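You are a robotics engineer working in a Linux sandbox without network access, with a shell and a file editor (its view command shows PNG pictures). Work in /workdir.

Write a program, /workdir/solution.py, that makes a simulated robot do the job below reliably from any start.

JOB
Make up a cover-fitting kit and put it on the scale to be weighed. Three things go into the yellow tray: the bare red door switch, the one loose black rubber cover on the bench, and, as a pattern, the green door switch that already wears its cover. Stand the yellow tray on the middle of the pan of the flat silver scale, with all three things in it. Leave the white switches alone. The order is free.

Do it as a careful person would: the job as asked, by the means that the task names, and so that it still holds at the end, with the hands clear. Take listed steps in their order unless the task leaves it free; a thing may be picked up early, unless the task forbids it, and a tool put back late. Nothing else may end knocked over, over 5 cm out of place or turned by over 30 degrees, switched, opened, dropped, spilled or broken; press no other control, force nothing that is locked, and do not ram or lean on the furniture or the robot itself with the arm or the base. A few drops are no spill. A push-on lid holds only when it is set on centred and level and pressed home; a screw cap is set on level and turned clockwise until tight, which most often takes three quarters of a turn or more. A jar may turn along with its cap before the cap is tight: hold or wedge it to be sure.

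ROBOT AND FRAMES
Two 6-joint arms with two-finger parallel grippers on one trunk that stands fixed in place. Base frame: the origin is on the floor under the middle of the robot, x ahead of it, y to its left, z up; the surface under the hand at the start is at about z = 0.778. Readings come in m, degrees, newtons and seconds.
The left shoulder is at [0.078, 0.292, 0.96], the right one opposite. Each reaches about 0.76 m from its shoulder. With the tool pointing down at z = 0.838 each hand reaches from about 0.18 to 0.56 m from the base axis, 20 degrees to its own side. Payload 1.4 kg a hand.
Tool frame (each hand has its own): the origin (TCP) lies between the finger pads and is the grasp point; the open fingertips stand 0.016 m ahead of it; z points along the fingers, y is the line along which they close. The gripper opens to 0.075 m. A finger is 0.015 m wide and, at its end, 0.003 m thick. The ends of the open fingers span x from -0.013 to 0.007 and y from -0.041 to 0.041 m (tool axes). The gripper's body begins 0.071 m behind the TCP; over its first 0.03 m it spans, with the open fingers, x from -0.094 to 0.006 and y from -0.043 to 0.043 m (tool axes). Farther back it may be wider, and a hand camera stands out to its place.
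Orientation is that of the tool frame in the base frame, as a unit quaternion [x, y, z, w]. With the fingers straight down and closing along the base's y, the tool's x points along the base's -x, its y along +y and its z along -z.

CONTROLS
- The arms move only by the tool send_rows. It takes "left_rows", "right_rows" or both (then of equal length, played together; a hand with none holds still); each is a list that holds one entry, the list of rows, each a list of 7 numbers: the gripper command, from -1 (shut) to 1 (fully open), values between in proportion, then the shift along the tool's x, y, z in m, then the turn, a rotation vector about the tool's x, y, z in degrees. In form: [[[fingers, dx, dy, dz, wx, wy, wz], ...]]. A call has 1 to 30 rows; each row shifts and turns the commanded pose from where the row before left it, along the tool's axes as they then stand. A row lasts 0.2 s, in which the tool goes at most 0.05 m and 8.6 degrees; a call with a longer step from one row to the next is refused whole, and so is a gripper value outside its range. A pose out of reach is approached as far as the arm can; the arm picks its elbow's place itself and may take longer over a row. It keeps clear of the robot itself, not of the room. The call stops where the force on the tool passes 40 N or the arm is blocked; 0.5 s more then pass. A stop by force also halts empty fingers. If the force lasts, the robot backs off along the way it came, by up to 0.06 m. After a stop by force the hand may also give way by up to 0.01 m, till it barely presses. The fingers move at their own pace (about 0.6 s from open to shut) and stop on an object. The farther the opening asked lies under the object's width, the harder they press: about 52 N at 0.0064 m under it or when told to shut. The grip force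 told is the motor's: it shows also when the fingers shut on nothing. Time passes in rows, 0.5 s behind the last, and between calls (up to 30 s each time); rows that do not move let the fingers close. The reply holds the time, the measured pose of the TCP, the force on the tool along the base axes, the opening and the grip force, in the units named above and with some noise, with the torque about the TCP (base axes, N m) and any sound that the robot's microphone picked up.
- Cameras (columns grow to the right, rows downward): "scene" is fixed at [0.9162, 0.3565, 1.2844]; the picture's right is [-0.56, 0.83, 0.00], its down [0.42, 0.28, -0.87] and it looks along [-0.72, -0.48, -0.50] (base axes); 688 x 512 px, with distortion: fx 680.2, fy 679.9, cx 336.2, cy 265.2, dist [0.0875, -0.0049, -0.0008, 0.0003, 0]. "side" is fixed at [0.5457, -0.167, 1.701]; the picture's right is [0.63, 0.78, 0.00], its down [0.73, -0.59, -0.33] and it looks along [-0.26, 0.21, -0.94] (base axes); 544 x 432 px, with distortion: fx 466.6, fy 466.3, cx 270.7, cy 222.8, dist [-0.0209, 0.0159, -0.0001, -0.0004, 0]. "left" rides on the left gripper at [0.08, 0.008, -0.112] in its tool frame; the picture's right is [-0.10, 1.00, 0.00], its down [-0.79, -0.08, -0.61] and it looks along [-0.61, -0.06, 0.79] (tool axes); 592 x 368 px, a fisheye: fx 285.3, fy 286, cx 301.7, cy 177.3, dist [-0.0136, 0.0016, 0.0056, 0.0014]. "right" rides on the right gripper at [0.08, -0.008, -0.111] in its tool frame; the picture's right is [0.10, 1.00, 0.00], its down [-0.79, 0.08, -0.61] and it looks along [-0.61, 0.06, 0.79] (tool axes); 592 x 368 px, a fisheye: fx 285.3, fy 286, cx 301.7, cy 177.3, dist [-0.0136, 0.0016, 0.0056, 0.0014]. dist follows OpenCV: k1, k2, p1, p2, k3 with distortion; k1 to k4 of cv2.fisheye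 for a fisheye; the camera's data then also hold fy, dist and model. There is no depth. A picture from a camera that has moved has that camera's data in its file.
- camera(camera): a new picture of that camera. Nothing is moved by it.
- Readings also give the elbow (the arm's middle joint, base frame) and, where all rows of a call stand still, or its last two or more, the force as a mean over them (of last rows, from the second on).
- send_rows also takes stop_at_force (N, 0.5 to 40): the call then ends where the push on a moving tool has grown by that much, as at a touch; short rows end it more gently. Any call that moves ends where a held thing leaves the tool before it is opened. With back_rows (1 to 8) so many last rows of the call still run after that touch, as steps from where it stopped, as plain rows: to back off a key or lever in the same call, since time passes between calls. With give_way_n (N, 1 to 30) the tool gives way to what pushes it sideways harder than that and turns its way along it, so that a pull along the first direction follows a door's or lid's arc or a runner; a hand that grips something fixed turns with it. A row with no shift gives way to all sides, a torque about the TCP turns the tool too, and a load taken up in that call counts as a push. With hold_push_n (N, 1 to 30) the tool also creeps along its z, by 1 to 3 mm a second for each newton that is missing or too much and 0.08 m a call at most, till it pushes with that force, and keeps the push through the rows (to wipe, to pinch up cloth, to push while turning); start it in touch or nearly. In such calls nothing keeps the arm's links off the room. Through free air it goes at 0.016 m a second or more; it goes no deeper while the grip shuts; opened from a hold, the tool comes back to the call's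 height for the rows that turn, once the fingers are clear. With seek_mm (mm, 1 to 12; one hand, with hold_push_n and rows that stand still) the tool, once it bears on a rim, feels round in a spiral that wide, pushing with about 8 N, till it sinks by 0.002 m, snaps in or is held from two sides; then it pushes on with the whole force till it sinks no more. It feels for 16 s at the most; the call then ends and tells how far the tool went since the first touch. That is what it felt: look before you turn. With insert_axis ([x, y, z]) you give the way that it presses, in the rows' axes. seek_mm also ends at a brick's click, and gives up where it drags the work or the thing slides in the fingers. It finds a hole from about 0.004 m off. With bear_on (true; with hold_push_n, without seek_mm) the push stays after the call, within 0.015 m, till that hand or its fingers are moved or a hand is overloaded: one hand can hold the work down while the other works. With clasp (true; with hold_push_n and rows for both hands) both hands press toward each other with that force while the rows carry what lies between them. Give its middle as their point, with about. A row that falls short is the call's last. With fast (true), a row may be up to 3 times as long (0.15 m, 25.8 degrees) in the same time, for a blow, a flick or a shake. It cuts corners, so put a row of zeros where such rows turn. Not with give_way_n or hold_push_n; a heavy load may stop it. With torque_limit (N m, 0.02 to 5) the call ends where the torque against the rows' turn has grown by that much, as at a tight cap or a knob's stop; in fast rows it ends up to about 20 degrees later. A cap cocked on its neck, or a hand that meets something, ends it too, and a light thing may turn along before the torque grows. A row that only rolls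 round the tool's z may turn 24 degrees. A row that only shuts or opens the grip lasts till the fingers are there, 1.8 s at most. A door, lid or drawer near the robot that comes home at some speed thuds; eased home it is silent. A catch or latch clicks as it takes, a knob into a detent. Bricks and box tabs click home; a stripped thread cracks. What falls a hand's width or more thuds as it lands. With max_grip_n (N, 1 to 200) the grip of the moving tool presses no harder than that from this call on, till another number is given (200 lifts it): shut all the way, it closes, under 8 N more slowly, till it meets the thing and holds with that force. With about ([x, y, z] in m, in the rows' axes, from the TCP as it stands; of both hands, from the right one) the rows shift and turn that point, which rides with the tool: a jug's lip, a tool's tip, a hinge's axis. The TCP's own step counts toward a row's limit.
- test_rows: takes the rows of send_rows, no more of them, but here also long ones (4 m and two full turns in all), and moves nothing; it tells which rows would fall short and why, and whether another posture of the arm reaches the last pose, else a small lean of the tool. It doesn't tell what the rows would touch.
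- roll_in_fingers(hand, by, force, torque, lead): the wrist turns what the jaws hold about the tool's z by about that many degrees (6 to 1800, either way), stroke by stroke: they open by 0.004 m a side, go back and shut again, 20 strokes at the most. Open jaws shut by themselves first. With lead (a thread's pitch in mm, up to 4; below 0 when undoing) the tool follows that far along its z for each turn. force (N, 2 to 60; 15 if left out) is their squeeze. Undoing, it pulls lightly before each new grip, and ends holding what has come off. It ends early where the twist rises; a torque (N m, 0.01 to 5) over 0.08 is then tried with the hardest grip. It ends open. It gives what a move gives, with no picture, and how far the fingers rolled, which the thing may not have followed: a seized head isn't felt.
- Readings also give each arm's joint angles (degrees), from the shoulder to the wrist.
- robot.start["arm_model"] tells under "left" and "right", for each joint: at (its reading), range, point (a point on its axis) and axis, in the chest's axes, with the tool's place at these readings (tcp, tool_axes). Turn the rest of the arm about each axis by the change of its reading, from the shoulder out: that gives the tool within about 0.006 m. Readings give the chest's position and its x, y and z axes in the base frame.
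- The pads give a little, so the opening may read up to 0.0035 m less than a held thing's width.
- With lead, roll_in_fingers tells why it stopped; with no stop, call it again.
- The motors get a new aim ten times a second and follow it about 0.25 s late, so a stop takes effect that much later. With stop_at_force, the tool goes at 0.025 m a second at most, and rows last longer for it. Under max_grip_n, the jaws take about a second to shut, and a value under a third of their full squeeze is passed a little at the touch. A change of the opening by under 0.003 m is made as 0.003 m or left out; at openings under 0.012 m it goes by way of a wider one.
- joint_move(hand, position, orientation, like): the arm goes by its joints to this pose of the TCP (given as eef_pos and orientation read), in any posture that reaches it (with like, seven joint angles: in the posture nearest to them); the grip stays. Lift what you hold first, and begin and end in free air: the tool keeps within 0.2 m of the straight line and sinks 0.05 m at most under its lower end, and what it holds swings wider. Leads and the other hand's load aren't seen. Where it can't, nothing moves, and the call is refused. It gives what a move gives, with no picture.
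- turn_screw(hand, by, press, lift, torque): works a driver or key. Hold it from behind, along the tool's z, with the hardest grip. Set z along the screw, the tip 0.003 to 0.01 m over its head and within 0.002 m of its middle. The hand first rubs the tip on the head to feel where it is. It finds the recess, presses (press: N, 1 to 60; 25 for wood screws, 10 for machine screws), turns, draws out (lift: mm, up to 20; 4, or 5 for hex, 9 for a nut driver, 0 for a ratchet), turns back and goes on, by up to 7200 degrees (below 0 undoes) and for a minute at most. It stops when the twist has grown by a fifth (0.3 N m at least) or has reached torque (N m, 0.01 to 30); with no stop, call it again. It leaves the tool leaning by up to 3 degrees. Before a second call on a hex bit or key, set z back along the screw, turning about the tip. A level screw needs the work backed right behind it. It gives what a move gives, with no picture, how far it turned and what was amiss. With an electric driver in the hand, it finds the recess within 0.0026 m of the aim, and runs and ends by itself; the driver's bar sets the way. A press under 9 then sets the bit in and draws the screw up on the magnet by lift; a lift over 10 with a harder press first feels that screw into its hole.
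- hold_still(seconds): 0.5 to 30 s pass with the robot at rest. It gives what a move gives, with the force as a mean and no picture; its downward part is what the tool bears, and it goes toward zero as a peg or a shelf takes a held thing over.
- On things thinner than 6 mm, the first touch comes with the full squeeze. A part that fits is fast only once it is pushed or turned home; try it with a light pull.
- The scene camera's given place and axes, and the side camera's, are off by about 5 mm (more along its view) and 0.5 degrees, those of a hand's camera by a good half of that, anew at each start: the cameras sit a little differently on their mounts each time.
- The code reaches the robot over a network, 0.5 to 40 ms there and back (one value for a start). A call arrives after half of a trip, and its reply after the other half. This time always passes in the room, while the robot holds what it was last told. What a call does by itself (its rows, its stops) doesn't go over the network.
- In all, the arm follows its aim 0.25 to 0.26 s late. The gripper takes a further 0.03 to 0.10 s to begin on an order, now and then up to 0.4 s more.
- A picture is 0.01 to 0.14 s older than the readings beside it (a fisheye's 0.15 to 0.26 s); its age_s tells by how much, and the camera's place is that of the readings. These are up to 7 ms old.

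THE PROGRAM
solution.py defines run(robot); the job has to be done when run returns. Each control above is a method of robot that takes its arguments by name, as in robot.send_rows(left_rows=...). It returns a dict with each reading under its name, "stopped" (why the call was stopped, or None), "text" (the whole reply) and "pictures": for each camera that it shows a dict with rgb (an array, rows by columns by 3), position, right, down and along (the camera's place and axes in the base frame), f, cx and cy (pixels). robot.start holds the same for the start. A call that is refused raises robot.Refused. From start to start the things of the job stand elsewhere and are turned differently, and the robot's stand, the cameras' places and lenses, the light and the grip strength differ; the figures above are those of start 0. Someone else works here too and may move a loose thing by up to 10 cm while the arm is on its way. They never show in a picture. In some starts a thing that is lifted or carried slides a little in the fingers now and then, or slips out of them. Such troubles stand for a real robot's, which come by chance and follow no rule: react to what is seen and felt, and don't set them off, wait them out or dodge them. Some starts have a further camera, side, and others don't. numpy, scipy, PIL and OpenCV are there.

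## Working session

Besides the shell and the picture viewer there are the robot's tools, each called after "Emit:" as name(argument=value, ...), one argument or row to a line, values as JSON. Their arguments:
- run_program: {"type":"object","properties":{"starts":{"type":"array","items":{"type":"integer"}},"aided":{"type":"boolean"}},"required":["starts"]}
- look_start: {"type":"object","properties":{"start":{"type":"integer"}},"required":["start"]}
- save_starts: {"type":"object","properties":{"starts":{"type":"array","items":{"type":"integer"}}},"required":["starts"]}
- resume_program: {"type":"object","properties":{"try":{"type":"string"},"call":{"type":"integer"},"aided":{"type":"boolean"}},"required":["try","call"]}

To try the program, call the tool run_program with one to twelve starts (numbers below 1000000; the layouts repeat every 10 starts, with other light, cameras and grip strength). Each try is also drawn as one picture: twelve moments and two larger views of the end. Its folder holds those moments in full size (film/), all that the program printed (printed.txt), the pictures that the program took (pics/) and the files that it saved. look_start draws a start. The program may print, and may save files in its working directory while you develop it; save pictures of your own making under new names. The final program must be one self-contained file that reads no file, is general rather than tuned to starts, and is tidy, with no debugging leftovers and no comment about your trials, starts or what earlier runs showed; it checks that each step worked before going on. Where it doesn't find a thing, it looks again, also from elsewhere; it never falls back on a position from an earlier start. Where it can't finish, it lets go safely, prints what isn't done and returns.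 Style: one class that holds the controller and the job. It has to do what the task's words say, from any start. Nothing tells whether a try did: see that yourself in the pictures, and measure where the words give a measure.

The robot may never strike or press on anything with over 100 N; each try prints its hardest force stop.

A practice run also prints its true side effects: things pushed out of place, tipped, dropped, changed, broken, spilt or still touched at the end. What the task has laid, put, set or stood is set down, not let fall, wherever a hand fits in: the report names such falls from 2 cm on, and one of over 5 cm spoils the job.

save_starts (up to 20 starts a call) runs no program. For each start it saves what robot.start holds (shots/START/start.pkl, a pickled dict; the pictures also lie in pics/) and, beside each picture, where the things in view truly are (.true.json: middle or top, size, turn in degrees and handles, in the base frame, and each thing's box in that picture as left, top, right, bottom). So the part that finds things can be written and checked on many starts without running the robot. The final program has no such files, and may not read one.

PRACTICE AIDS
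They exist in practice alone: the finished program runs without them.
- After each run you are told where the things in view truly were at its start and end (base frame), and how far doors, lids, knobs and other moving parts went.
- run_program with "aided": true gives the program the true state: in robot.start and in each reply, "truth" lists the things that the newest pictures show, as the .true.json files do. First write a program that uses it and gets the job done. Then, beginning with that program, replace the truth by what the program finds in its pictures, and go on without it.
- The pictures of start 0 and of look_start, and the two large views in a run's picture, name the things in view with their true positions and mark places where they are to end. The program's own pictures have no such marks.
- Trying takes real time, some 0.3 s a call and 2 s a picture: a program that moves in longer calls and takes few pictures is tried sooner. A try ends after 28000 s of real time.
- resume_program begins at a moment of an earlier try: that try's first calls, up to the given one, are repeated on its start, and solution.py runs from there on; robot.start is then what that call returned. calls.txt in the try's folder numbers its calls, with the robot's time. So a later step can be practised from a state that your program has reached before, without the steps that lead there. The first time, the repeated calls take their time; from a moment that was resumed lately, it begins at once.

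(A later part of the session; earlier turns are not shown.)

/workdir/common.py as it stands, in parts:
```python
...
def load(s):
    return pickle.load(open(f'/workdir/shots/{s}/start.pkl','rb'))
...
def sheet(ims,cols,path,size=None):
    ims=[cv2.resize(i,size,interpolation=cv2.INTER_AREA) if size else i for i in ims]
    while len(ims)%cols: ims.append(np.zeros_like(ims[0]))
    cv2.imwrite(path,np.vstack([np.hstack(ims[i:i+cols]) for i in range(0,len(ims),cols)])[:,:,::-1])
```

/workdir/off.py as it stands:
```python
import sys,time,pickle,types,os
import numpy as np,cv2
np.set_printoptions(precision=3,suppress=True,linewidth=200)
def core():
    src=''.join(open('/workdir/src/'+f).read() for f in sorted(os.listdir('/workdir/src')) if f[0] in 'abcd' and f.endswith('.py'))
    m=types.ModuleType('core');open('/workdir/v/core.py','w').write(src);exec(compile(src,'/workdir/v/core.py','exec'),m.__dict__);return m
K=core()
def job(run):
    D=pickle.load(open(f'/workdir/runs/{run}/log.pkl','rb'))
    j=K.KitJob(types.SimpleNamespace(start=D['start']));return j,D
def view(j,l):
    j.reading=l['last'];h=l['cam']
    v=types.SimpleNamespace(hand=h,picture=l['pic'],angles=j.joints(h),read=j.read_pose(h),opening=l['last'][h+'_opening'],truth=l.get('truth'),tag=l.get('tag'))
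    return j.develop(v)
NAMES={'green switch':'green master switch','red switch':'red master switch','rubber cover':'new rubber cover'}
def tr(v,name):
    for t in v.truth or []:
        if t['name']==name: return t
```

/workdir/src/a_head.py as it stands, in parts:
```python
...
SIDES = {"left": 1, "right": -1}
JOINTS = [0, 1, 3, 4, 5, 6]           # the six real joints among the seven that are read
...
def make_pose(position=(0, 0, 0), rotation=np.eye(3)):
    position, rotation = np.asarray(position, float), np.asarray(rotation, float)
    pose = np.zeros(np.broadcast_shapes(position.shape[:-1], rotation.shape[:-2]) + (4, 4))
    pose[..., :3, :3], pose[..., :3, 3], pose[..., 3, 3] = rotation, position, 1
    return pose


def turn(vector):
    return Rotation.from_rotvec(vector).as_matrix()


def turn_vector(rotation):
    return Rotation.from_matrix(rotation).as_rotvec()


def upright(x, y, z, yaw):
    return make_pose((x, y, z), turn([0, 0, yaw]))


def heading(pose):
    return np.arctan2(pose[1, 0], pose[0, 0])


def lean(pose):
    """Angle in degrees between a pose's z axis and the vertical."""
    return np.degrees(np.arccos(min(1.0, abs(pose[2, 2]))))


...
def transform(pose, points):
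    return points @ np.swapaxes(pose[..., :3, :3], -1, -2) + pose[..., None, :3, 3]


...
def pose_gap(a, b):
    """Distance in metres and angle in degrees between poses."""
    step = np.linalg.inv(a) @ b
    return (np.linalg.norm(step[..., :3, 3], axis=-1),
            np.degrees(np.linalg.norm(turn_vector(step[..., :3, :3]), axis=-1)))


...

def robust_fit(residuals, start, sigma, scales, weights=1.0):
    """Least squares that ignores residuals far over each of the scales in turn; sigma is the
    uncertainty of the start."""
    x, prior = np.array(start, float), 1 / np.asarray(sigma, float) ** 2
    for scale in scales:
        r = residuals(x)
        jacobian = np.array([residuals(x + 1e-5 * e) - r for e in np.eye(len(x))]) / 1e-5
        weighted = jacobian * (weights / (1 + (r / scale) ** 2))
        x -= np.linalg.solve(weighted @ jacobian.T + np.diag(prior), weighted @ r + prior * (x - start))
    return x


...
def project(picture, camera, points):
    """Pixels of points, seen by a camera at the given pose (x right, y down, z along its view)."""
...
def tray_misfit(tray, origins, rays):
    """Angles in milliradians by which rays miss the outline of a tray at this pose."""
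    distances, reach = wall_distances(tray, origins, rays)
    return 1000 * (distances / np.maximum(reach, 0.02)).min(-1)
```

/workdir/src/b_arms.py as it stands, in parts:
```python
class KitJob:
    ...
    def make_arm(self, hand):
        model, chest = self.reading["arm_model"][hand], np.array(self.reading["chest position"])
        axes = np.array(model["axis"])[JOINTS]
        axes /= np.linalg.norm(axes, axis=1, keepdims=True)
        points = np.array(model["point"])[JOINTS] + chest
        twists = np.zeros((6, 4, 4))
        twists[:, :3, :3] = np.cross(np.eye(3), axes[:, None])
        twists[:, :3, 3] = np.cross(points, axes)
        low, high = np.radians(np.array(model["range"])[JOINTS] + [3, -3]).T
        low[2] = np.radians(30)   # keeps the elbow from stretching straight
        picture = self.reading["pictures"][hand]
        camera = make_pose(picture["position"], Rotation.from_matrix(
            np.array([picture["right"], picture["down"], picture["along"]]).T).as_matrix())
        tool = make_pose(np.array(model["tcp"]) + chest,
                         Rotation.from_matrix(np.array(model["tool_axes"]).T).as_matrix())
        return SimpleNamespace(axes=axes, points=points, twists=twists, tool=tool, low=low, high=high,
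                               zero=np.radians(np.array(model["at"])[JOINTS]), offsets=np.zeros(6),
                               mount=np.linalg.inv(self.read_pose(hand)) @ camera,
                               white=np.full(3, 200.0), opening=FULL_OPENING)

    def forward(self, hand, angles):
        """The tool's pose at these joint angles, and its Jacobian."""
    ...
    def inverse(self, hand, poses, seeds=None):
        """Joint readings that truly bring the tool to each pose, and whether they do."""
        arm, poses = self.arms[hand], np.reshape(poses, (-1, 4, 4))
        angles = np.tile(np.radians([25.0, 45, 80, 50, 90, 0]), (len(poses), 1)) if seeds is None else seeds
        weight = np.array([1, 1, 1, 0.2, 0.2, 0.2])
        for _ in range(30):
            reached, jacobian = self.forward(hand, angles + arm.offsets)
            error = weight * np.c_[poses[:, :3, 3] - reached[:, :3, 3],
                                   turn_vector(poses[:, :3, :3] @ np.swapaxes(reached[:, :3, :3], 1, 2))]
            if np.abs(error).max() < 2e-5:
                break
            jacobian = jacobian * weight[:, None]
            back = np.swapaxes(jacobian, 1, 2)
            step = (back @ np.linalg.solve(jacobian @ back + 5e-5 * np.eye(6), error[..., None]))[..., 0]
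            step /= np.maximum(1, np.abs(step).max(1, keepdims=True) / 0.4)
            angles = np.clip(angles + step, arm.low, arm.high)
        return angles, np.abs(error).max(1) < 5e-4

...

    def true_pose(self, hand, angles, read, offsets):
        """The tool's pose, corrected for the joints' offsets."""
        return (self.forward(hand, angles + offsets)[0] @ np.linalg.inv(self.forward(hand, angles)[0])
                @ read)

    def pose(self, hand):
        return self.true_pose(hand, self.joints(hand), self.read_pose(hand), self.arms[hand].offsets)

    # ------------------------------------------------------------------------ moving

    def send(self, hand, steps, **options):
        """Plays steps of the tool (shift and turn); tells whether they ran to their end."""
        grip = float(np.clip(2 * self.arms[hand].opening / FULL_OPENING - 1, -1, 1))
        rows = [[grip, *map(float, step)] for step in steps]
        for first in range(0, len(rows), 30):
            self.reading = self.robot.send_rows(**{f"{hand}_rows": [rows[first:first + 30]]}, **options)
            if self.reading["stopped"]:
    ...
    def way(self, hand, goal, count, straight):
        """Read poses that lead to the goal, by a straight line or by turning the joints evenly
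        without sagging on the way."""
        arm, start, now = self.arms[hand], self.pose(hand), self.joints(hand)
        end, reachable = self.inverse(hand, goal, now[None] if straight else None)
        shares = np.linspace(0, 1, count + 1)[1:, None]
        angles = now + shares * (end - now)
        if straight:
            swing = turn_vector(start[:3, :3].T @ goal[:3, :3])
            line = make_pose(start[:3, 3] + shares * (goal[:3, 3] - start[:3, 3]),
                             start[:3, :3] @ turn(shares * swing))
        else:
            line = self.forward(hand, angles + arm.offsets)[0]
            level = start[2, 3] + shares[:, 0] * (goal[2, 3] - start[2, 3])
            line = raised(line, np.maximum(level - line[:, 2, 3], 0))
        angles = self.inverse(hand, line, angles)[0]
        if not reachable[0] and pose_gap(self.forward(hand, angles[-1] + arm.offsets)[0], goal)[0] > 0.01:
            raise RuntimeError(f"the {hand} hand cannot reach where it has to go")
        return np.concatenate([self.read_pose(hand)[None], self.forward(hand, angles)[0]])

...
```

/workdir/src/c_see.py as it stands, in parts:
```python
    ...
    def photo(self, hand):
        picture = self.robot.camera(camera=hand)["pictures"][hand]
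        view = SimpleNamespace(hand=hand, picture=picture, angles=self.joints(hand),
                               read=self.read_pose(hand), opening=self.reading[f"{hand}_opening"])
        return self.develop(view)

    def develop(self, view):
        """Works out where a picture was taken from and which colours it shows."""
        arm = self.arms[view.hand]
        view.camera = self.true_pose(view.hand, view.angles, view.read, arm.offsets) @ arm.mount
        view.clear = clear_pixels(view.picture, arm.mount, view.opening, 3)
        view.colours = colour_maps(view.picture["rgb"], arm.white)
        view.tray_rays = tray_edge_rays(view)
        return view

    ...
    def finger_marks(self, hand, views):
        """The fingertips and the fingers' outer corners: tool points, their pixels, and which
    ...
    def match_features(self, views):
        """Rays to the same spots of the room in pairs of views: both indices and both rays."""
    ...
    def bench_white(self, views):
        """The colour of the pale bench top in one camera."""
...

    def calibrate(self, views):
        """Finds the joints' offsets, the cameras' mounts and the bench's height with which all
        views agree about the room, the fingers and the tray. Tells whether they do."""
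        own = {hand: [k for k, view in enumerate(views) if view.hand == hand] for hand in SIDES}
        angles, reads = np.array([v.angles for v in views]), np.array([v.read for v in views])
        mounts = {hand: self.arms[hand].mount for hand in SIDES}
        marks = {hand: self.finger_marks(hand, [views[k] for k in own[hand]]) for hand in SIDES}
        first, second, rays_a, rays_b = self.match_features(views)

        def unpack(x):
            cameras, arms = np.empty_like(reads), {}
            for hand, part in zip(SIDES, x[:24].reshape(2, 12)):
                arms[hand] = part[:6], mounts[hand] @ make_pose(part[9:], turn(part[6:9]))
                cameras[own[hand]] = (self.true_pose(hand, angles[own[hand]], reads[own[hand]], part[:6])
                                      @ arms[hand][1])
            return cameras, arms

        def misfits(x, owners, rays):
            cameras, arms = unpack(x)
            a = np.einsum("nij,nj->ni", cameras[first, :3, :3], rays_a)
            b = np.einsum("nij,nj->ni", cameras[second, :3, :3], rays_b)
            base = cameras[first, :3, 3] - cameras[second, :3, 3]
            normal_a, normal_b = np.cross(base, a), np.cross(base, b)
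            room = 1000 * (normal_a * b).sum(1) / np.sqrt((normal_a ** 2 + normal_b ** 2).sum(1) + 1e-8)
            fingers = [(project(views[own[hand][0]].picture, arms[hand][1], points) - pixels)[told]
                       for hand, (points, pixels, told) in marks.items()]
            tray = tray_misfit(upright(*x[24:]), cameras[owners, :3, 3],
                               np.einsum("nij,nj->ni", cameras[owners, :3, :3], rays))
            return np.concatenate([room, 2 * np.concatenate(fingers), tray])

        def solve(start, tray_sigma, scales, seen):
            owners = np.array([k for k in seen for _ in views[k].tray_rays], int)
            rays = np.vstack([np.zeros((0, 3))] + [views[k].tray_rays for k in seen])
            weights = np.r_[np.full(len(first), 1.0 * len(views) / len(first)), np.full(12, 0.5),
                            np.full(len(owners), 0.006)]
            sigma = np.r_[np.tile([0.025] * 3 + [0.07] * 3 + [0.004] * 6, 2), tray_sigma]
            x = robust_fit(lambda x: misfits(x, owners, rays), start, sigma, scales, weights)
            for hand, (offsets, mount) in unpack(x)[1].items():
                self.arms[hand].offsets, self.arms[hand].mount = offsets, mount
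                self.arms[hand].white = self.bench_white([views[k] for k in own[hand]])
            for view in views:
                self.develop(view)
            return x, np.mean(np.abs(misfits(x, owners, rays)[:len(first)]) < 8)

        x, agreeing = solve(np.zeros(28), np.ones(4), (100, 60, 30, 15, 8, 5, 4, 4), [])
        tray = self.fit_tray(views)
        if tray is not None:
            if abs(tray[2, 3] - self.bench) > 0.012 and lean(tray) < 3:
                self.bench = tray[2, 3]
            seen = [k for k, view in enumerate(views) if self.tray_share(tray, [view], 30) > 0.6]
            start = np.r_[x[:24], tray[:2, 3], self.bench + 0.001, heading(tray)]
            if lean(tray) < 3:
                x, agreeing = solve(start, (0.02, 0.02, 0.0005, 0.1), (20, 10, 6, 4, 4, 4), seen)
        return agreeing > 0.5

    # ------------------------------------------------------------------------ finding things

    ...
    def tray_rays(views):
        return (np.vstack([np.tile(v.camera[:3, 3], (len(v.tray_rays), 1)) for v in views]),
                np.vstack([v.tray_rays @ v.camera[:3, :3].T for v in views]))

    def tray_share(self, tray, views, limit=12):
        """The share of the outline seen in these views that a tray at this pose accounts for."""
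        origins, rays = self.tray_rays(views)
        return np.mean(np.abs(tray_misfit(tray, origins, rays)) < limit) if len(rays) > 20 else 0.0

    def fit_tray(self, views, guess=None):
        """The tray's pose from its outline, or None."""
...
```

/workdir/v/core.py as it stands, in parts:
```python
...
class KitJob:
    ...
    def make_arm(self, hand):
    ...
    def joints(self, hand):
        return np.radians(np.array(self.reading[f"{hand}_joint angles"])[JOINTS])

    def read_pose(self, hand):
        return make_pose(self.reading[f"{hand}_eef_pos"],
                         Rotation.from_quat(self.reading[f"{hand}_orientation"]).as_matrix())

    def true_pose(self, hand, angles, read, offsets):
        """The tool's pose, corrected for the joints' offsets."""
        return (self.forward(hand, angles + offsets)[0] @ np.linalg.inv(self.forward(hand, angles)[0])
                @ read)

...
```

```bash
cd /workdir; export OMP_NUM_THREADS=1; python - <<'E'
import re
s=open('src/c_see.py').read()
a=s.index('    def calibrate(self, views):'); b=s.index('    # ------------------------------------------------------------------------ finding things')
new='''    def calibrate(self, views):
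        """Finds the joints' offsets, the cameras' mounts and a small error of each view's own, with
        which all views agree about the room, the fingers and the tray. Tells whether they do."""
        own = {hand: [k for k, view in enumerate(views) if view.hand == hand] for hand in SIDES}
        angles, reads = np.array([v.angles for v in views]), np.array([v.read for v in views])
        mounts = {hand: self.arms[hand].mount for hand in SIDES}
        marks = {hand: self.finger_marks(hand, [views[k] for k in own[hand]]) for hand in SIDES}
        first, second, rays_a, rays_b = self.match_features(views)

        def unpack(x):
            """x: 12 numbers for each arm, 4 for the tray, then 6 for each view or none."""
            cameras, arms, errors = np.empty_like(reads), {}, np.zeros(6 * len(views))
            for hand, part in zip(SIDES, x[:24].reshape(2, 12)):
                arms[hand] = part[:6], mounts[hand] @ make_pose(part[9:], turn(part[6:9]))
                cameras[own[hand]] = (self.true_pose(hand, angles[own[hand]], reads[own[hand]], part[:6])
                                      @ arms[hand][1])
            errors[:len(x) - 28] = x[28:]
            errors = make_pose(errors.reshape(-1, 6)[:, :3], turn(errors.reshape(-1, 6)[:, 3:]))
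            return cameras @ errors, arms, errors

        def misfits(x, owners, rays):
            cameras, arms, _ = unpack(x)
            a = np.einsum("nij,nj->ni", cameras[first, :3, :3], rays_a)
            b = np.einsum("nij,nj->ni", cameras[second, :3, :3], rays_b)
            base = cameras[first, :3, 3] - cameras[second, :3, 3]
            normal_a, normal_b = np.cross(base, a), np.cross(base, b)
            room = 1000 * (normal_a * b).sum(1) / np.sqrt((normal_a ** 2 + normal_b ** 2).sum(1) + 1e-8)
            fingers = [(project(views[own[hand][0]].picture, arms[hand][1], points) - pixels)[told]
                       for hand, (points, pixels, told) in marks.items()]
            tray = tray_misfit(upright(*x[24:28]), cameras[owners, :3, 3],
                               np.einsum("nij,nj->ni", cameras[owners, :3, :3], rays))
            return np.concatenate([room, np.concatenate(fingers), tray])

        def solve(x, scales, seen=()):
            owners = np.array([k for k in seen for _ in views[k].tray_rays[::3]], int)
            rays = np.vstack([np.zeros((0, 3))] + [views[k].tray_rays[::3] for k in seen])
            weights = np.r_[np.full(len(first), W1 if len(x) > 28 else len(views) / len(first)),
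                            np.full(12, WF), np.full(len(owners), WT)]
            sigma = np.r_[np.tile([0.02, 0.025, 0.025, 0.05, 0.05, 0.07] + [0.003] * 3 + [0.004] * 3, 2),
                          1, 1, 0.0005, 1, np.tile([SP] * 3 + [SR] * 3, len(views))][:len(x)]
            expected = np.r_[np.zeros(24), x[24:28], np.zeros(len(x) - 28)]
            x = robust_fit(lambda x: misfits(x, owners, rays), x, sigma, scales, weights, expected)
            _, arms, errors = unpack(x)
            for hand in SIDES:
                self.arms[hand].offsets, self.arms[hand].mount = arms[hand]
                self.arms[hand].white = self.bench_white([views[k] for k in own[hand]])
            for view, error in zip(views, errors):
                view.error = error
                self.develop(view)
            return x, np.mean(np.abs(misfits(x, owners, rays)[:len(first)]) < 2)

        x, _ = solve(np.zeros(28), (100, 60, 30, 15, 8, 6))
        x, agreeing = solve(np.r_[x, np.zeros(6 * len(views))], (6, 4, 2, 1.5, 1.5))
        self.dbg = [x.copy()]
        tray = self.fit_tray(views)
        if tray is not None and lean(tray) < 3:
            if abs(tray[2, 3] - self.bench) > 0.015:
                self.bench = tray[2, 3]
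            x[24:28] = *tray[:2, 3], self.bench + 0.001, heading(tray)
            seen = [k for k, view in enumerate(views) if self.tray_share(tray, [view], 8) > 0.6]
            self.dbg += [tray, seen]
            x, agreeing = solve(x, (20, 10, 4, 2, 2), seen)
        self.dbg.append(agreeing)
        return agreeing > 0.5

'''
s=s[:a]+new+s[b:]
s=s.replace('''read=self.read_pose(hand), opening=self.reading[f"{hand}_opening"])''','''read=self.read_pose(hand), opening=self.reading[f"{hand}_opening"],
                               error=np.eye(4))''')
s=s.replace("view.read, arm.offsets) @ arm.mount\n","view.read, arm.offsets) @ arm.mount @ view.error\n")
open('src/c_see.py','w').write(s)
s=open('src/a_head.py').read()
s=s.replace('''def robust_fit(residuals, start, sigma, scales, weights=1.0):
    """Least squares that ignores residuals far over each of the scales in turn; sigma is the
    uncertainty of the start."""
    x, prior = np.array(start, float), 1 / np.asarray(sigma, float) ** 2
''','''def robust_fit(residuals, start, sigma, scales, weights=1.0, expected=0.0):
    """Least squares that ignores residuals far over each of the scales in turn; the unknowns are
    thought to lie within about sigma of what is expected."""
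    x, prior = np.array(start, float), 1 / np.asarray(sigma, float) ** 2
''').replace("prior * (x - start))","prior * (x - expected))")
s+="\nW1,WF,WT,SP,SR=0.1,1.0,0.1,0.002,0.004\n"
open('src/a_head.py','w').write(s)
s=open('off.py').read()
s=s.replace("truth=l.get('truth')","error=np.eye(4),truth=l.get('truth')")
open('off.py','w').write(s)
E
cat > t2.py <<'E'
from off import *
for s in map(int,sys.argv[1:]):
  for o in (0,16):
    j,D=job(f'003_start{s}')
    L=[l for l in D['log'] if l['cam'] in K.SIDES]
    V=[view(j,l) for l in L[o:o+8]+L[26+o:34+o]]
    t=time.time();ok=j.calibrate(V);print('==',s,ok,round(time.time()-t,1),j.bench,j.dbg[1][:3,3],K.lean(j.dbg[1]).round(1),j.dbg[2],j.dbg[-1].round(2))
    for h in K.SIDES:
        a=j.arms[h];j.reading=D['start'];m0=j.make_arm(h).mount
        x,dq,PS=pickle.load(open(f'v/fit{s}{h}.pkl','rb'))
        E=[]
        for l,(R,c) in zip([l for l in L if l['cam']==h],PS):
            v=view(j,l);aim=c+R[:,2]*0.2
            e=K.transform(v.camera,np.array([[0,0,.2]]))[0]-aim
            E.append(np.r_[e*1e3,np.degrees(K.turn_vector(v.camera[:3,:3]@R.T))])
        print(h[0],np.degrees(a.offsets).round(1),((a.mount-m0)[:3,3]*1e3).round(1),'err',np.mean(E,0).round(1),'std',np.std(E,0).round(1))
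E
python t2.py 0 2 3 8
```

```text
== 0 True 4.3 0.778 [0.455 0.077 0.775] 1.4 [0, 1, 2, 4, 5, 6, 7] 0.55
l [-0.6  0.3  0.  -0.   0.1  2.1] [-3.2 -3.9  1.3] err [ 1.7  1.2  0.2  0.1 -0.1  0.3] std [1.1 1.1 0.9 0.2 0.1 0.2]
r [-0.2  0.3 -0.2 -0.8 -0.5 -1. ] [-2.1  3.5  5.1] err [ 3.6  2.   2.7 -0.4 -0.   0.2] std [0.7 0.9 0.8 0.1 0.1 0.2]
== 0 False 3.9 0.778 [0.448 0.132 0.778] 1.1 [1, 2, 3, 4, 5, 6, 7, 8, 9, 10, 11, 12, 13, 14, 15] 0.49
l [-0.8  0.1  0.2 -0.3  0.7  1.7] [-2.9 -3.5  1.3] err [ 4.2  4.   1.1  0.4 -0.7  0.3] std [1.3 1.3 1.2 0.2 0.2 0.2]
r [ 0.  -0.1  0.3 -1.5 -0.4 -1. ] [-2.1  3.4  5.3] err [ 4.2  3.3  4.  -0.1 -0.6  0.3] std [0.5 0.9 1.  0.2 0.1 0.2]Traceback (most recent call last):
  File "/workdir/t2.py", line 7, in <module>
    t=time.time();ok=j.calibrate(V);print('==',s,ok,round(time.time()-t,1),j.bench,j.dbg[1][:3,3],K.lean(j.dbg[1]).round(1),j.dbg[2],j.dbg[-1].round(2))
                                                                                   ~~~~~~~~^^^^^^
IndexError: invalid index to scalar variable.
```

```bash
cd /workdir; export OMP_NUM_THREADS=1; python - <<'E'
s=open('src/c_see.py').read()
a=s.index('        x, _ = solve(np.zeros(28)'); b=s.index('    # ------------------------------------------------------------------------ finding things')
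new='''        x, _ = solve(np.zeros(28), (100, 60, 30, 15, 8, 6))
        x, agreeing = solve(np.r_[x, np.zeros(6 * len(views))], (8, 5, 3, 3, 3))
        tray, seen = None, []
        for first_view in range(0, len(views) - 2, 3):   # the tray may have been moved on the way
            pose = self.fit_tray(views[first_view:first_view + 4])
            if pose is not None and lean(pose) < 4:
                agree = [k for k, view in enumerate(views) if self.tray_share(pose, [view]) > 0.6]
                if len(agree) > len(seen):
                    tray, seen = pose, agree
        self.dbg = [x.copy(), tray, seen]
        if len(seen) >= 3:
            if abs(tray[2, 3] - self.bench) > 0.015:
                self.bench = tray[2, 3]
            x[24:28] = *tray[:2, 3], self.bench + 0.001, heading(tray)
            x, agreeing = solve(x, (20, 10, 5, 3, 3), seen)
        self.dbg.append(agreeing)
        return agreeing > 0.35

'''
s=s[:a]+new+s[b:]
s=s.replace("[:len(first)]) < 2)","[:len(first)]) < 4)")
open('src/c_see.py','w').write(s)
E
python t2.py 0 2 3 8
```

```text
== 0 True 4.7 0.778 [0.457 0.075 0.773] 0.5 [0, 1, 2, 3, 4, 5, 6, 7] 0.61
l [-0.5  0.3 -0.  -0.   0.1  2.1] [-3.3 -3.9  1.3] err [ 1.6  0.5  0.4  0.2 -0.2  0.2] std [1.1 1.1 0.9 0.2 0.1 0.2]
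r [-0.2  0.2 -0.2 -0.6 -0.5 -0.9] [-2.2  3.5  5.1] err [ 3.5  1.5  3.3 -0.4  0.   0.1] std [0.7 0.9 0.8 0.1 0.1 0.2]
== 0 True 4.2 0.778 [0.449 0.132 0.778] 1.0 [1, 2, 3, 4, 5, 6, 7, 8, 9, 10, 11, 12, 13, 14, 15] 0.57
l [-0.8  0.1  0.1 -0.3  0.7  1.7] [-3.  -3.5  1.4] err [ 4.5  4.1  1.2  0.4 -0.7  0.3] std [1.3 1.3 1.2 0.2 0.2 0.2]
r [-0.  -0.1  0.3 -1.6 -0.3 -1. ] [-2.1  3.4  5.4] err [ 4.5  3.3  3.9 -0.1 -0.7  0.3] std [0.5 0.9 1.  0.2 0.1 0.2]
== 2 True 5.4 0.778 [0.482 0.055 0.774] 1.2 [0, 1, 2, 3, 4, 5, 6, 7] 0.57
l [ 1.2  0.1  0.1  0.9  1.1 -7.3] [ 4.4 -4.9  1.9] err [-8.1 -1.6  5.2  0.2 -0.4 -0.9] std [1.1 1.9 1.1 0.2 0.1 0.1]
r [-0.9  0.9 -0.8  3.7  0.9 -1.3] [-1.2  2.2  2.1] err [-4.8 -3.7  1.5  0.4  0.2 -0.4] std [1.2 1.6 1.5 0.3 0.2 0.2]
== 2 True 5.0 0.778 [0.466 0.082 0.772] 3.6 [0, 1, 4, 5, 6, 7, 8, 9, 10, 12, 13, 15] 0.61
l [ 1.  -0.5  0.2  1.6  0.2 -7.1] [ 4.3 -5.4  1.8] err [-11.7  -1.1   8.4  -0.2   0.3  -0.7] std [1.1 1.7 1.4 0.1 0.1 0.1]
r [-0.4  0.9 -0.7  4.1  1.1 -1.1] [-1.   2.7  2.5] err [-7.7 -2.4  1.3  0.   0.3 -0.3] std [1.3 1.2 1.7 0.3 0.2 0.2]
== 3 True 5.5 0.778 [0.468 0.079 0.773] 1.1 [0, 1, 2, 3, 4, 5, 6, 7, 8, 9, 10, 11, 12, 13, 14, 15] 0.61
l [-0.3  0.3 -0.5 -1.7  0.2 -0.6] [ 0.9 -3.   0.9] err [ 8.1  1.3  2.2 -0.  -0.7  0.5] std [1.2 1.3 1.  0.2 0.2 0.2]
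r [-0.6  0.5 -1.  -1.1 -1.4 -5.3] [-2.1  5.   3.7] err [ 7.4 -0.3  2.6 -0.1 -1.   0.1] std [1.  0.9 0.7 0.1 0.1 0.1]
== 3 True 5.3 0.778 [0.468 0.08  0.781] 0.1 [0, 1, 2, 3, 4, 5, 6, 7, 8, 9, 10, 11, 12, 14, 15] 0.55
l [-0.3 -0.2  0.4 -2.2 -0.1 -0.6] [ 1.  -3.4  1.2] err [ 6.7  1.4  1.9 -0.2 -0.7  0.4] std [1.  1.1 1.3 0.2 0.2 0.2]
r [-0.3  0.3 -0.4 -1.6 -1.2 -5.1] [-2.   5.4  3.1] err [ 5.4  0.5  1.2 -0.3 -1.1  0.1] std [0.8 0.8 1.  0.1 0.2 0.2]
== 8 True 4.7 0.778 [0.429 0.075 0.777] 1.8 [0, 1, 2, 3, 4, 5, 6, 7, 8, 9, 10, 11, 12] 0.61
l [-3.5  0.8  0.1  5.2 -0.3  1.2] [-5.7 -0.3  4.1] err [-3.9 17.   1.1  0.3  0.3  2.7] std [4.5 3.1 4.  0.6 0.7 0.3]
r [ 2.3 -0.6  0.4 -2.   0.8  2.3] [ 1.7  0.4 -2.8] err [-6.  13.9  5.7  0.3 -0.5  2.4] std [2.  1.7 1.6 0.2 0.2 0.2]
== 8 True 4.5 0.778 [0.419 0.125 0.779] 0.9 [8, 9, 10, 11, 12, 13, 14, 15] 0.58
l [-3.6  2.  -2.6  7.2 -0.   1.6] [-5.4  0.9  4.5] err [-1.3 16.8  4.6  0.3  0.7  3. ] std [4.  3.5 3.8 0.6 0.9 0.4]
r [ 2.3 -0.5  0.4 -2.2  1.3  1.8] [ 1.7  0.1 -3.3] err [-4.1 12.6  6.1 -0.  -0.9  2.7] std [1.9 1.7 1.7 0.2 0.2 0.2]
```

```bash
cd /workdir; export OMP_NUM_THREADS=1; cat > t3.py <<'E'
from off import *
from scipy.optimize import least_squares
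def sp(x): return K.make_pose(x[:3],K.turn(x[3:]))
for s in (0,2,3,8):
    j,D=job(f'003_start{s}')
    L=[l for l in D['log'] if l['cam'] in K.SIDES]
    for h in K.SIDES:
        a=j.arms[h];x,dq,PS=pickle.load(open(f'v/fit{s}{h}.pkl','rb'))
        Q=[];RD=[]
        for l in L:
            if l['cam']==h: j.reading=l['last'];Q.append(j.joints(h));RD.append(j.read_pose(h))
        Q=np.array(Q);RD=np.array(RD);T=np.array([K.make_pose(c,R) for R,c in PS])
        sg=np.sign(np.diff(np.vstack([Q[:1],Q]),axis=0))
        base=K.make_pose(a.points[0])
        def model(x,use):
            x=x.reshape(-1,6)*np.array(use)[:,None]
            d=x[0]+x[2]*(Q-Q.mean(0))+x[3]*sg+x[5]*(Q-Q.mean(0))**2
            return base@sp(x[4])@np.linalg.inv(base)@j.true_pose(h,Q,RD,d)@a.mount@sp(x[1])
        out=[]
        for nm,use in (('off',[1,1,0,0,0,0]),('+bl',[1,1,0,1,0,0]),('+gain',[1,1,1,1,0,0]),('+base',[1,1,0,1,1,0]),('+quad',[1,1,1,1,0,1])):
            sig=np.r_[[.05]*6,[.005]*6,[.03]*6,[.005]*6,[.01]*3,[.02]*3,[.03]*6]
            def res(x):
                E=np.linalg.inv(T)@model(x,use)
                return np.r_[E[:,:3,3].ravel()/1e-3,K.turn_vector(E[:,:3,:3]).ravel()/.003,x/sig]
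            r=least_squares(res,np.zeros(36));n=3*len(Q)
            out.append(f'{nm} {np.sqrt(np.mean(r.fun[:n]**2)):.2f}/{np.degrees(.003*np.sqrt(np.mean(r.fun[n:2*n]**2))):.2f}')
            if nm=='+gain':g=r.x[12:18]*100;b=np.degrees(r.x[18:24])
            if nm=='+base':bb=np.r_[r.x[24:27]*1e3,np.degrees(r.x[27:30])];o=np.degrees(r.x[:6]);mm=r.x[6:9]*1e3
        print(s,h[0],*out,'gain%',g.round(1),'bl',b.round(2));print('      base',bb.round(1),o.round(1),mm.round(1))
E
python t3.py
```

```text
0 l off 0.74/0.13 +bl 0.63/0.12 +gain 0.61/0.11 +base 0.61/0.11 +quad 0.61/0.11 gain% [ 0.4  0.2 -0.2 -0.5 -0.2 -0.1] bl [-0.1  -0.05  0.   -0.02 -0.05 -0.01]
      base [ 0.1  0.6  0.2  0.2 -0.3  0.1] [-0.3  0.6  0.3 -0.3 -0.5  2. ] [-2.5  3.1  1.9]
0 r off 1.10/0.12 +bl 1.07/0.11 +gain 0.91/0.11 +base 0.60/0.09 +quad 0.90/0.10 gain% [ 0.6  0.4 -0.5 -0.3  0.2  0.1] bl [-0.09 -0.03  0.01  0.02 -0.08 -0.  ]
      base [-3.1 -2.6 -3.9  0.  -0.3 -0. ] [-0.1  0.5  0.2 -1.3 -0.9 -0.7] [2.6 0.7 4.6]
2 l off 1.14/0.12 +bl 0.98/0.13 +gain 0.91/0.13 +base 0.51/0.10 +quad 0.91/0.13 gain% [-0.3 -0.3 -0.  -0.1 -0.2  0.2] bl [-0.07 -0.05 -0.04 -0.02  0.05 -0.05]
      base [ 4.2 -2.9 -5.1  0.4 -0.4 -0. ] [ 0.2  0.3 -0.2  1.2  0.1 -7.1] [-4.1 -3.7  0.4]
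2 r off 1.89/0.19 +bl 1.60/0.18 +gain 1.28/0.20 +base 0.91/0.12 +quad 1.26/0.19 gain% [-0.   1.5  2.2  1.7  0.9  0.2] bl [-0.15 -0.12 -0.01  0.02 -0.03 -0.13]
      base [ 8.1  0.7 -5.  -0.2 -1.3 -0.1] [-0.4  1.8 -1.   4.   0.3 -1.3] [2.2 1.5 1.1]
3 l off 0.95/0.18 +bl 0.82/0.16 +gain 0.59/0.13 +base 0.52/0.15 +quad 0.59/0.12 gain% [ 0.7  0.6 -0.3 -1.  -1.3 -0.1] bl [-0.11 -0.03 -0.04 -0.05 -0.01 -0.06]
      base [-3.8  1.9  3.8  0.3  0.5 -0. ] [ 0.2  0.   0.5 -2.2 -0.2 -0.4] [-2.4 -0.4  0.3]
3 r off 0.92/0.14 +bl 0.73/0.11 +gain 0.58/0.08 +base 0.41/0.08 +quad 0.57/0.08 gain% [ 0.1  0.7 -0.2 -0.8 -0.9  0. ] bl [-0.14 -0.02 -0.01  0.02 -0.1  -0.01]
      base [-4.1 -0.5  3.  -0.2  0.7 -0.1] [-0.3  0.2 -0.2 -1.6 -1.7 -4.9] [4.6 1.4 2.9]
8 l off 2.33/0.54 +bl 2.11/0.53 +gain 2.02/0.51 +base 1.79/0.50 +quad 1.72/0.41 gain% [-1.  -0.7  0.  -0.1  1.3 -0.7] bl [-0.08 -0.06  0.13  0.03 -0.06  0.13]
      base [ 8.8  1.6 -3.9  0.4 -0.8  0.2] [-1.4  2.5 -2.4  5.9 -1.4  0.5] [0.3 1.9 6. ]
8 r off 1.28/0.15 +bl 1.25/0.14 +gain 1.01/0.12 +base 0.63/0.12 +quad 0.97/0.12 gain% [ 0.2 -0.  -1.1 -1.4 -0.8  0.1] bl [-0.08  0.    0.04  0.03 -0.04 -0.03]
      base [-3.5 -4.  -1.2 -0.5 -0.1  0.1] [ 0.5 -0.1  0.2 -1.9  0.5  3.1] [ 0.4  1.4 -2.5]
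```

```bash
cd /workdir; export OMP_NUM_THREADS=1; python - <<'E'
s=open('src/b_arms.py').read()
s=s.replace('''zero=np.radians(np.array(model["at"])[JOINTS]), offsets=np.zeros(6),
                               mount=''','''zero=np.radians(np.array(model["at"])[JOINTS]), offsets=np.zeros(6),
                               base=np.eye(4), mount=''')
s=s.replace('''        arm, poses = self.arms[hand], np.reshape(poses, (-1, 4, 4))
''','''        arm = self.arms[hand]
        poses = np.linalg.inv(arm.base) @ np.reshape(poses, (-1, 4, 4))
''')
a=s.index('    def true_pose(');b=s.index('    # ------------------------------------------------------------------------ moving')
s=s[:a]+'''    def reached(self, hand, angles):
        """Where the tool truly is at these joint readings."""
        return self.arms[hand].base @ self.forward(hand, angles + self.arms[hand].offsets)[0]

    def true_pose(self, hand, angles, read):
        """A read pose of the tool, corrected for the arm's errors."""
        return self.reached(hand, angles) @ np.linalg.inv(self.forward(hand, angles)[0]) @ read

    def pose(self, hand):
        return self.true_pose(hand, self.joints(hand), self.read_pose(hand))

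'''+s[b:]
s=s.replace("arm, start, now = self.arms[hand], self.pose(hand), self.joints(hand)","start, now = self.pose(hand), self.joints(hand)")
s=s.replace("line = self.forward(hand, angles + arm.offsets)[0]","line = self.reached(hand, angles)")
s=s.replace("pose_gap(self.forward(hand, angles[-1] + arm.offsets)[0], goal)","pose_gap(self.reached(hand, angles[-1]), goal)")
open('src/b_arms.py','w').write(s)

s=open('src/c_see.py').read()
s=s.replace("view.read, arm.offsets) @","view.read) @")
a=s.index('    def calibrate(self, views):'); b=s.index('    # ------------------------------------------------------------------------ finding things')
new='''    def calibrate(self, views):
        """Finds the errors of the arms' joints, bases and cameras, and a small one of each view's
        own, with which all views agree about the room, the fingers and the tray. Tells whether
        they do."""
        own = {hand: [k for k, view in enumerate(views) if view.hand == hand] for hand in SIDES}
        angles, reads = np.array([v.angles for v in views]), np.array([v.read for v in views])
        marks = {hand: self.finger_marks(hand, [views[k] for k in own[hand]]) for hand in SIDES}
        first, second, rays_a, rays_b = self.match_features(views)
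        # The unknowns come in rows of six: each arm's offsets, base and mount, the tray, the views.
        sigma = np.array([[0.015, 0.025, 0.025, 0.05, 0.05, 0.07], [SB] * 3 + [SBR] * 3,
                          [0.004] * 3 + [0.003] * 3] * 2 + [[1, 1, 0.0005, 0.008, 0.008, 1]]
                         + [[SP] * 3 + [SR] * 3] * len(views))

        def apply(x):
            rows = np.r_[x, np.zeros(sigma.size - len(x))].reshape(-1, 6)
            poses, cameras = make_pose(rows[:, :3], turn(rows[:, 3:])), np.empty_like(reads)
            for k, (hand, arm) in enumerate(self.arms.items()):
                shoulder = make_pose(arm.points[0])
                arm.offsets, arm.mount = rows[3 * k], arm.given_mount @ poses[3 * k + 2]
                arm.base = shoulder @ poses[3 * k + 1] @ np.linalg.inv(shoulder)
                cameras[own[hand]] = self.true_pose(hand, angles[own[hand]], reads[own[hand]]) @ arm.mount
            return cameras @ poses[7:], poses[6], poses[7:]

        def misfits(x, owners, rays):
            cameras, tray, _ = apply(x)
            a = np.einsum("nij,nj->ni", cameras[first, :3, :3], rays_a)
            b = np.einsum("nij,nj->ni", cameras[second, :3, :3], rays_b)
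            base = cameras[first, :3, 3] - cameras[second, :3, 3]
            normal_a, normal_b = np.cross(base, a), np.cross(base, b)
            room = 1000 * (normal_a * b).sum(1) / np.sqrt((normal_a ** 2 + normal_b ** 2).sum(1) + 1e-8)
            fingers = [(project(views[own[hand][0]].picture, self.arms[hand].mount, points) - pixels)[told]
                       for hand, (points, pixels, told) in marks.items()]
            outline = tray_misfit(tray, cameras[owners, :3, 3],
                                  np.einsum("nij,nj->ni", cameras[owners, :3, :3], rays))
            return np.concatenate([room, *fingers, outline])

        def solve(x, scales, seen=()):
            owners = np.array([k for k in seen for _ in views[k].tray_rays[::3]], int)
            rays = np.vstack([np.zeros((0, 3))] + [views[k].tray_rays[::3] for k in seen])
            weights = np.r_[np.full(len(first), W1 if len(x) > 42 else len(views) / len(first)),
                            np.full(12, WF), np.full(len(owners), WT)]
            expected = np.where(np.arange(len(x)) // 6 == 6, x, 0)
            x = robust_fit(lambda x: misfits(x, owners, rays), x, sigma.flat[:len(x)], scales, weights, expected)
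            for view, error in zip(views, apply(x)[2]):
                view.error = error
                self.develop(view)
            return x, np.mean(np.abs(misfits(x, owners, rays)[:len(first)]) < 4)

        x, _ = solve(np.zeros(42), (100, 60, 30, 15, 8, 6))
        for hand, arm in self.arms.items():
            arm.white = self.bench_white([views[k] for k in own[hand]])
        x, agreeing = solve(np.r_[x, np.zeros(6 * len(views))], (8, 5, 3, 3, 3))
        tray, seen = None, []
        for start in range(0, len(views) - 2, 3):   # the tray may have been moved on the way
            pose = self.fit_tray(views[start:start + 4])
            if pose is not None and lean(pose) < 4:
                agree = [k for k, view in enumerate(views) if self.tray_share(pose, [view]) > 0.6]
                if len(agree) > len(seen):
                    tray, seen = pose, agree
        self.dbg = [x.copy(), tray, seen]
        if len(seen) >= 3:
            if abs(tray[2, 3] - self.bench) > 0.015:
                self.bench = tray[2, 3]
            x[36:42] = *tray[:2, 3], self.bench + 0.001, 0, 0, heading(tray)
            x, agreeing = solve(x, (20, 10, 5, 3, 3), seen)
        self.dbg.append(agreeing)
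        return agreeing > 0.35

'''
s=s[:a]+new+s[b:]
open('src/c_see.py','w').write(s)
s=open('src/b_arms.py').read()
s=s.replace('''        return SimpleNamespace(axes=axes,''','''        mount = np.linalg.inv(self.read_pose(hand)) @ camera
        return SimpleNamespace(axes=axes,''').replace("mount=np.linalg.inv(self.read_pose(hand)) @ camera,","mount=mount, given_mount=mount,")
open('src/b_arms.py','w').write(s)
s=open('src/a_head.py').read()
s=s.replace("W1,WF,WT,SP,SR=0.1,1.0,0.1,0.002,0.004","W1,WF,WT,SP,SR,SB,SBR=0.1,1.0,0.1,0.001,0.003,0.004,0.006")
open('src/a_head.py','w').write(s)
E
cat > t2.py <<'E'
from off import *
for s in map(int,sys.argv[1:]):
  for o in (0,16):
    j,D=job(f'003_start{s}')
    L=[l for l in D['log'] if l['cam'] in K.SIDES]
    V=[view(j,l) for l in L[o:o+8]+L[26+o:34+o]]
    t=time.time();ok=j.calibrate(V);print('==',s,ok,round(time.time()-t,1),j.bench,j.dbg[1][:3,3],K.lean(j.dbg[1]).round(1),len(j.dbg[2]),j.dbg[-1].round(2))
    for h in K.SIDES:
        a=j.arms[h];j.reading=D['start'];m0=j.make_arm(h).mount
        x,dq,PS=pickle.load(open(f'v/fit{s}{h}.pkl','rb'))
        E=[]
        for l,(R,c) in zip([l for l in L if l['cam']==h],PS):
            v=view(j,l);aim=c+R[:,2]*0.2
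            e=K.transform(v.camera,np.array([[0,0,.2]]))[0]-aim
            E.append(np.r_[e*1e3,np.degrees(K.turn_vector(v.camera[:3,:3]@R.T))])
        print(h[0],np.degrees(a.offsets).round(1),((a.mount-m0)[:3,3]*1e3).round(1),'err',np.mean(E,0).round(1),'std',np.std(E,0).round(1))
E
python t2.py 0 2 3 8
```

```text
== 0 True 5.0 0.778 [0.456 0.075 0.771] 0.6 8 0.61
l [-0.4  0.5  0.5 -0.6 -0.3  2.2] [-3.4 -3.8  1.3] err [ 1.   0.4  0.5  0.1 -0.   0.2] std [1.1 1.1 0.7 0.2 0.1 0.1]
r [-0.1  0.7  0.3 -1.5 -0.8 -0.7] [-2.   3.3  4.9] err [ 2.5  1.8  3.2 -0.4  0.1  0.1] std [0.6 1.  0.6 0.1 0.1 0.1]
== 0 True 4.4 0.778 [0.448 0.132 0.78 ] 0.8 15 0.57
l [-0.5 -0.2 -0.   0.3  0.2  1.9] [-2.9 -3.4  1.2] err [ 2.2  3.4  0.6  0.4 -0.4  0.1] std [1.2 1.2 1.  0.2 0.1 0.2]
r [-0.   0.3  0.2 -1.4 -0.8 -0.7] [-2.1  3.4  5.1] err [ 2.2  2.9  3.9 -0.2 -0.4  0.1] std [0.5 0.9 0.7 0.1 0.1 0.1]
== 2 True 4.7 0.778 [0.481 0.057 0.776] 1.2 8 0.57
l [ 0.6  0.2  0.4  0.5  0.5 -7.3] [ 4.5 -4.6  1.9] err [-9.4 -0.9  5.5  0.  -0.1 -0.6] std [1.  1.7 0.6 0.1 0.1 0.1]
r [-0.5  0.6 -0.8  4.4  0.7 -1.2] [-1.4  2.3  2. ] err [-5.7 -2.1  1.5  0.1  0.4 -0.2] std [1.  1.3 1.3 0.2 0.1 0.1]
== 2 True 4.9 0.778 [0.464 0.085 0.773] 3.4 14 0.6
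l [ 1.   0.2  0.6  0.5 -0.  -6.9] [ 5.6 -4.4 -0.4] err [-12.3  -0.5   8.4  -0.1   0.5  -0.7] std [1.6 2.3 0.7 0.1 0.1 0.1]
r [-0.2  0.9 -0.7  4.2  0.4 -0.7] [-0.6  2.7  2.5] err [-8.1 -0.8  0.3  0.2  0.4 -0.3] std [1.2 1.1 1.2 0.2 0.2 0.2]
== 3 True 5.5 0.778 [0.468 0.079 0.774] 0.9 16 0.6
l [-0.5  0.5  0.3 -2.4 -0.1 -0.7] [ 0.9 -3.   1. ] err [ 8.5  1.7  2.5 -0.  -0.7  0.6] std [1.1 1.2 1.  0.2 0.2 0.2]
r [-0.6  0.5 -0.4 -1.8 -1.6 -5.5] [-1.9  4.8  3.6] err [ 7.8  0.5  2.4 -0.  -1.   0.2] std [0.8 1.  0.8 0.1 0.1 0.1]
== 3 True 4.8 0.778 [0.468 0.08  0.78 ] 0.2 16 0.55
l [-0.3 -0.3  0.6 -2.5 -0.1 -1. ] [ 1.3 -3.5  0.8] err [ 6.9  1.3  1.6 -0.  -0.8  0.2] std [1.  1.1 1.1 0.2 0.2 0.2]
r [-0.4  0.7  0.2 -2.4 -1.6 -4.9] [-2.   5.2  2.9] err [ 5.7  1.5  0.9 -0.1 -1.1 -0.1] std [0.8 0.9 1.  0.1 0.1 0.1]
== 8 True 4.5 0.778 [0.43  0.069 0.774] 1.7 13 0.61
l [-1.9  1.   0.4  4.9 -0.9  1.5] [-5.7 -0.3  4.3] err [-4.3 10.   1.2  0.2  0.6  1.6] std [3.3 2.7 4.  0.6 0.7 0.3]
r [ 1.2 -0.2 -0.2 -1.6  0.4  2.6] [ 1.8  0.4 -3. ] err [-8.1  7.3  5.3  0.3 -0.3  1.3] std [1.4 1.1 1.2 0.2 0.1 0.1]
== 8 True 4.3 0.778 [0.423 0.118 0.776] 1.0 8 0.58
l [-1.4  2.6 -3.6  7.  -0.2  2. ] [-5.3  1.3  3.9] err [-1.5  9.3  5.3  0.3  0.8  1.4] std [2.4 2.7 3.9 0.7 0.9 0.4]
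r [ 1.3  0.1  0.9 -3.1  0.7  2.6] [ 1.9  0.1 -3.5] err [-6.2  2.1  5.3  0.1 -1.   1.4] std [1.4 1.4 1.1 0.2 0.1 0.1]
```

```bash
cd /workdir; export OMP_NUM_THREADS=1; cat > t4.py <<'E'
from off import *
from common import sheet
def tri(j,V,cams,M,sel):
    f,g,ra,rb=M
    a=np.einsum('nij,nj->ni',cams[f,:3,:3],ra);b=np.einsum('nij,nj->ni',cams[g,:3,:3],rb);p=cams[f,:3,3];q=cams[g,:3,3]
    n=np.cross(a,b);s=np.linalg.norm(n,axis=1)
    ta=(np.cross(q-p,b)*n).sum(1)/s**2;tb=(np.cross(q-p,a)*n).sum(1)/s**2
    A=p+a*ta[:,None];B=q+b*tb[:,None];d=np.linalg.norm(A-B,axis=1);X=(A+B)/2
    ok=sel&(s>.3)&(ta>0)&(X[:,0]>.2)&(X[:,0]<.75)&(abs(X[:,1])<.4)&(abs(X[:,2]-.79)<.06)
    return X[ok],d[ok]
s,o=map(int,sys.argv[1:3])
j,D=job(f'003_start{s}')
L=[l for l in D['log'] if l['cam'] in K.SIDES]
I=list(range(o,o+8))+list(range(26+o,34+o))
V=[view(j,L[i]) for i in I]
j.calibrate(V);M=j.match_features(V)
PS=pickle.load(open(f'v/fit{s}left.pkl','rb'))[2]+pickle.load(open(f'v/fit{s}right.pkl','rb'))[2]
ref=np.array([K.make_pose(PS[i][1],PS[i][0]) for i in I]);me=np.array([v.camera for v in V])
ims=[]
for nm,c in(('ref',ref),('me',me)):
    for k,sel in(('LL',M[1]<8),('RR',M[0]>=8),('LR',(M[0]<8)&(M[1]>=8))):
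        X,d=tri(j,V,c,M,sel);print(nm,k,len(X),np.percentile(d*1e3,[25,50,75]).round(1))
        im=np.full((400,600,3),255,np.uint8)
        for z in(.778,.796,.821):cv2.line(im,(0,int(400-(z-.75)*4000)),(600,int(400-(z-.75)*4000)),(200,200,200))
        for x,e in zip(X,d):
            if e<.002:cv2.circle(im,(int((x[0]-.2)*1000),int(400-(x[2]-.75)*4000)),1,(255,0,0) if x[1]>0 else (0,0,255),-1)
        cv2.putText(im,nm+k,(10,20),0,.6,(0,0,0));ims.append(im)
sheet(ims,3,'v/a.png')
print([ (t['name'],t.get('centre'),t.get('size')) for t in V[-1].truth if 'tray' in t['name']])
E
python t4.py 2 16
```

```text
ref LL 99 [0.4 1.1 7.8]
ref RR 45 [0.6 1.5 6.4]
ref LR 173 [ 1.9  3.9 13.8]
me LL 97 [0.5 1.2 6.8]
me RR 49 [0.6 1.4 4.8]
me LR 171 [ 0.8  2.4 12.8]
[('yellow rework tray', [0.476, 0.086, 0.8], [0.17, 0.12, 0.045])]
```

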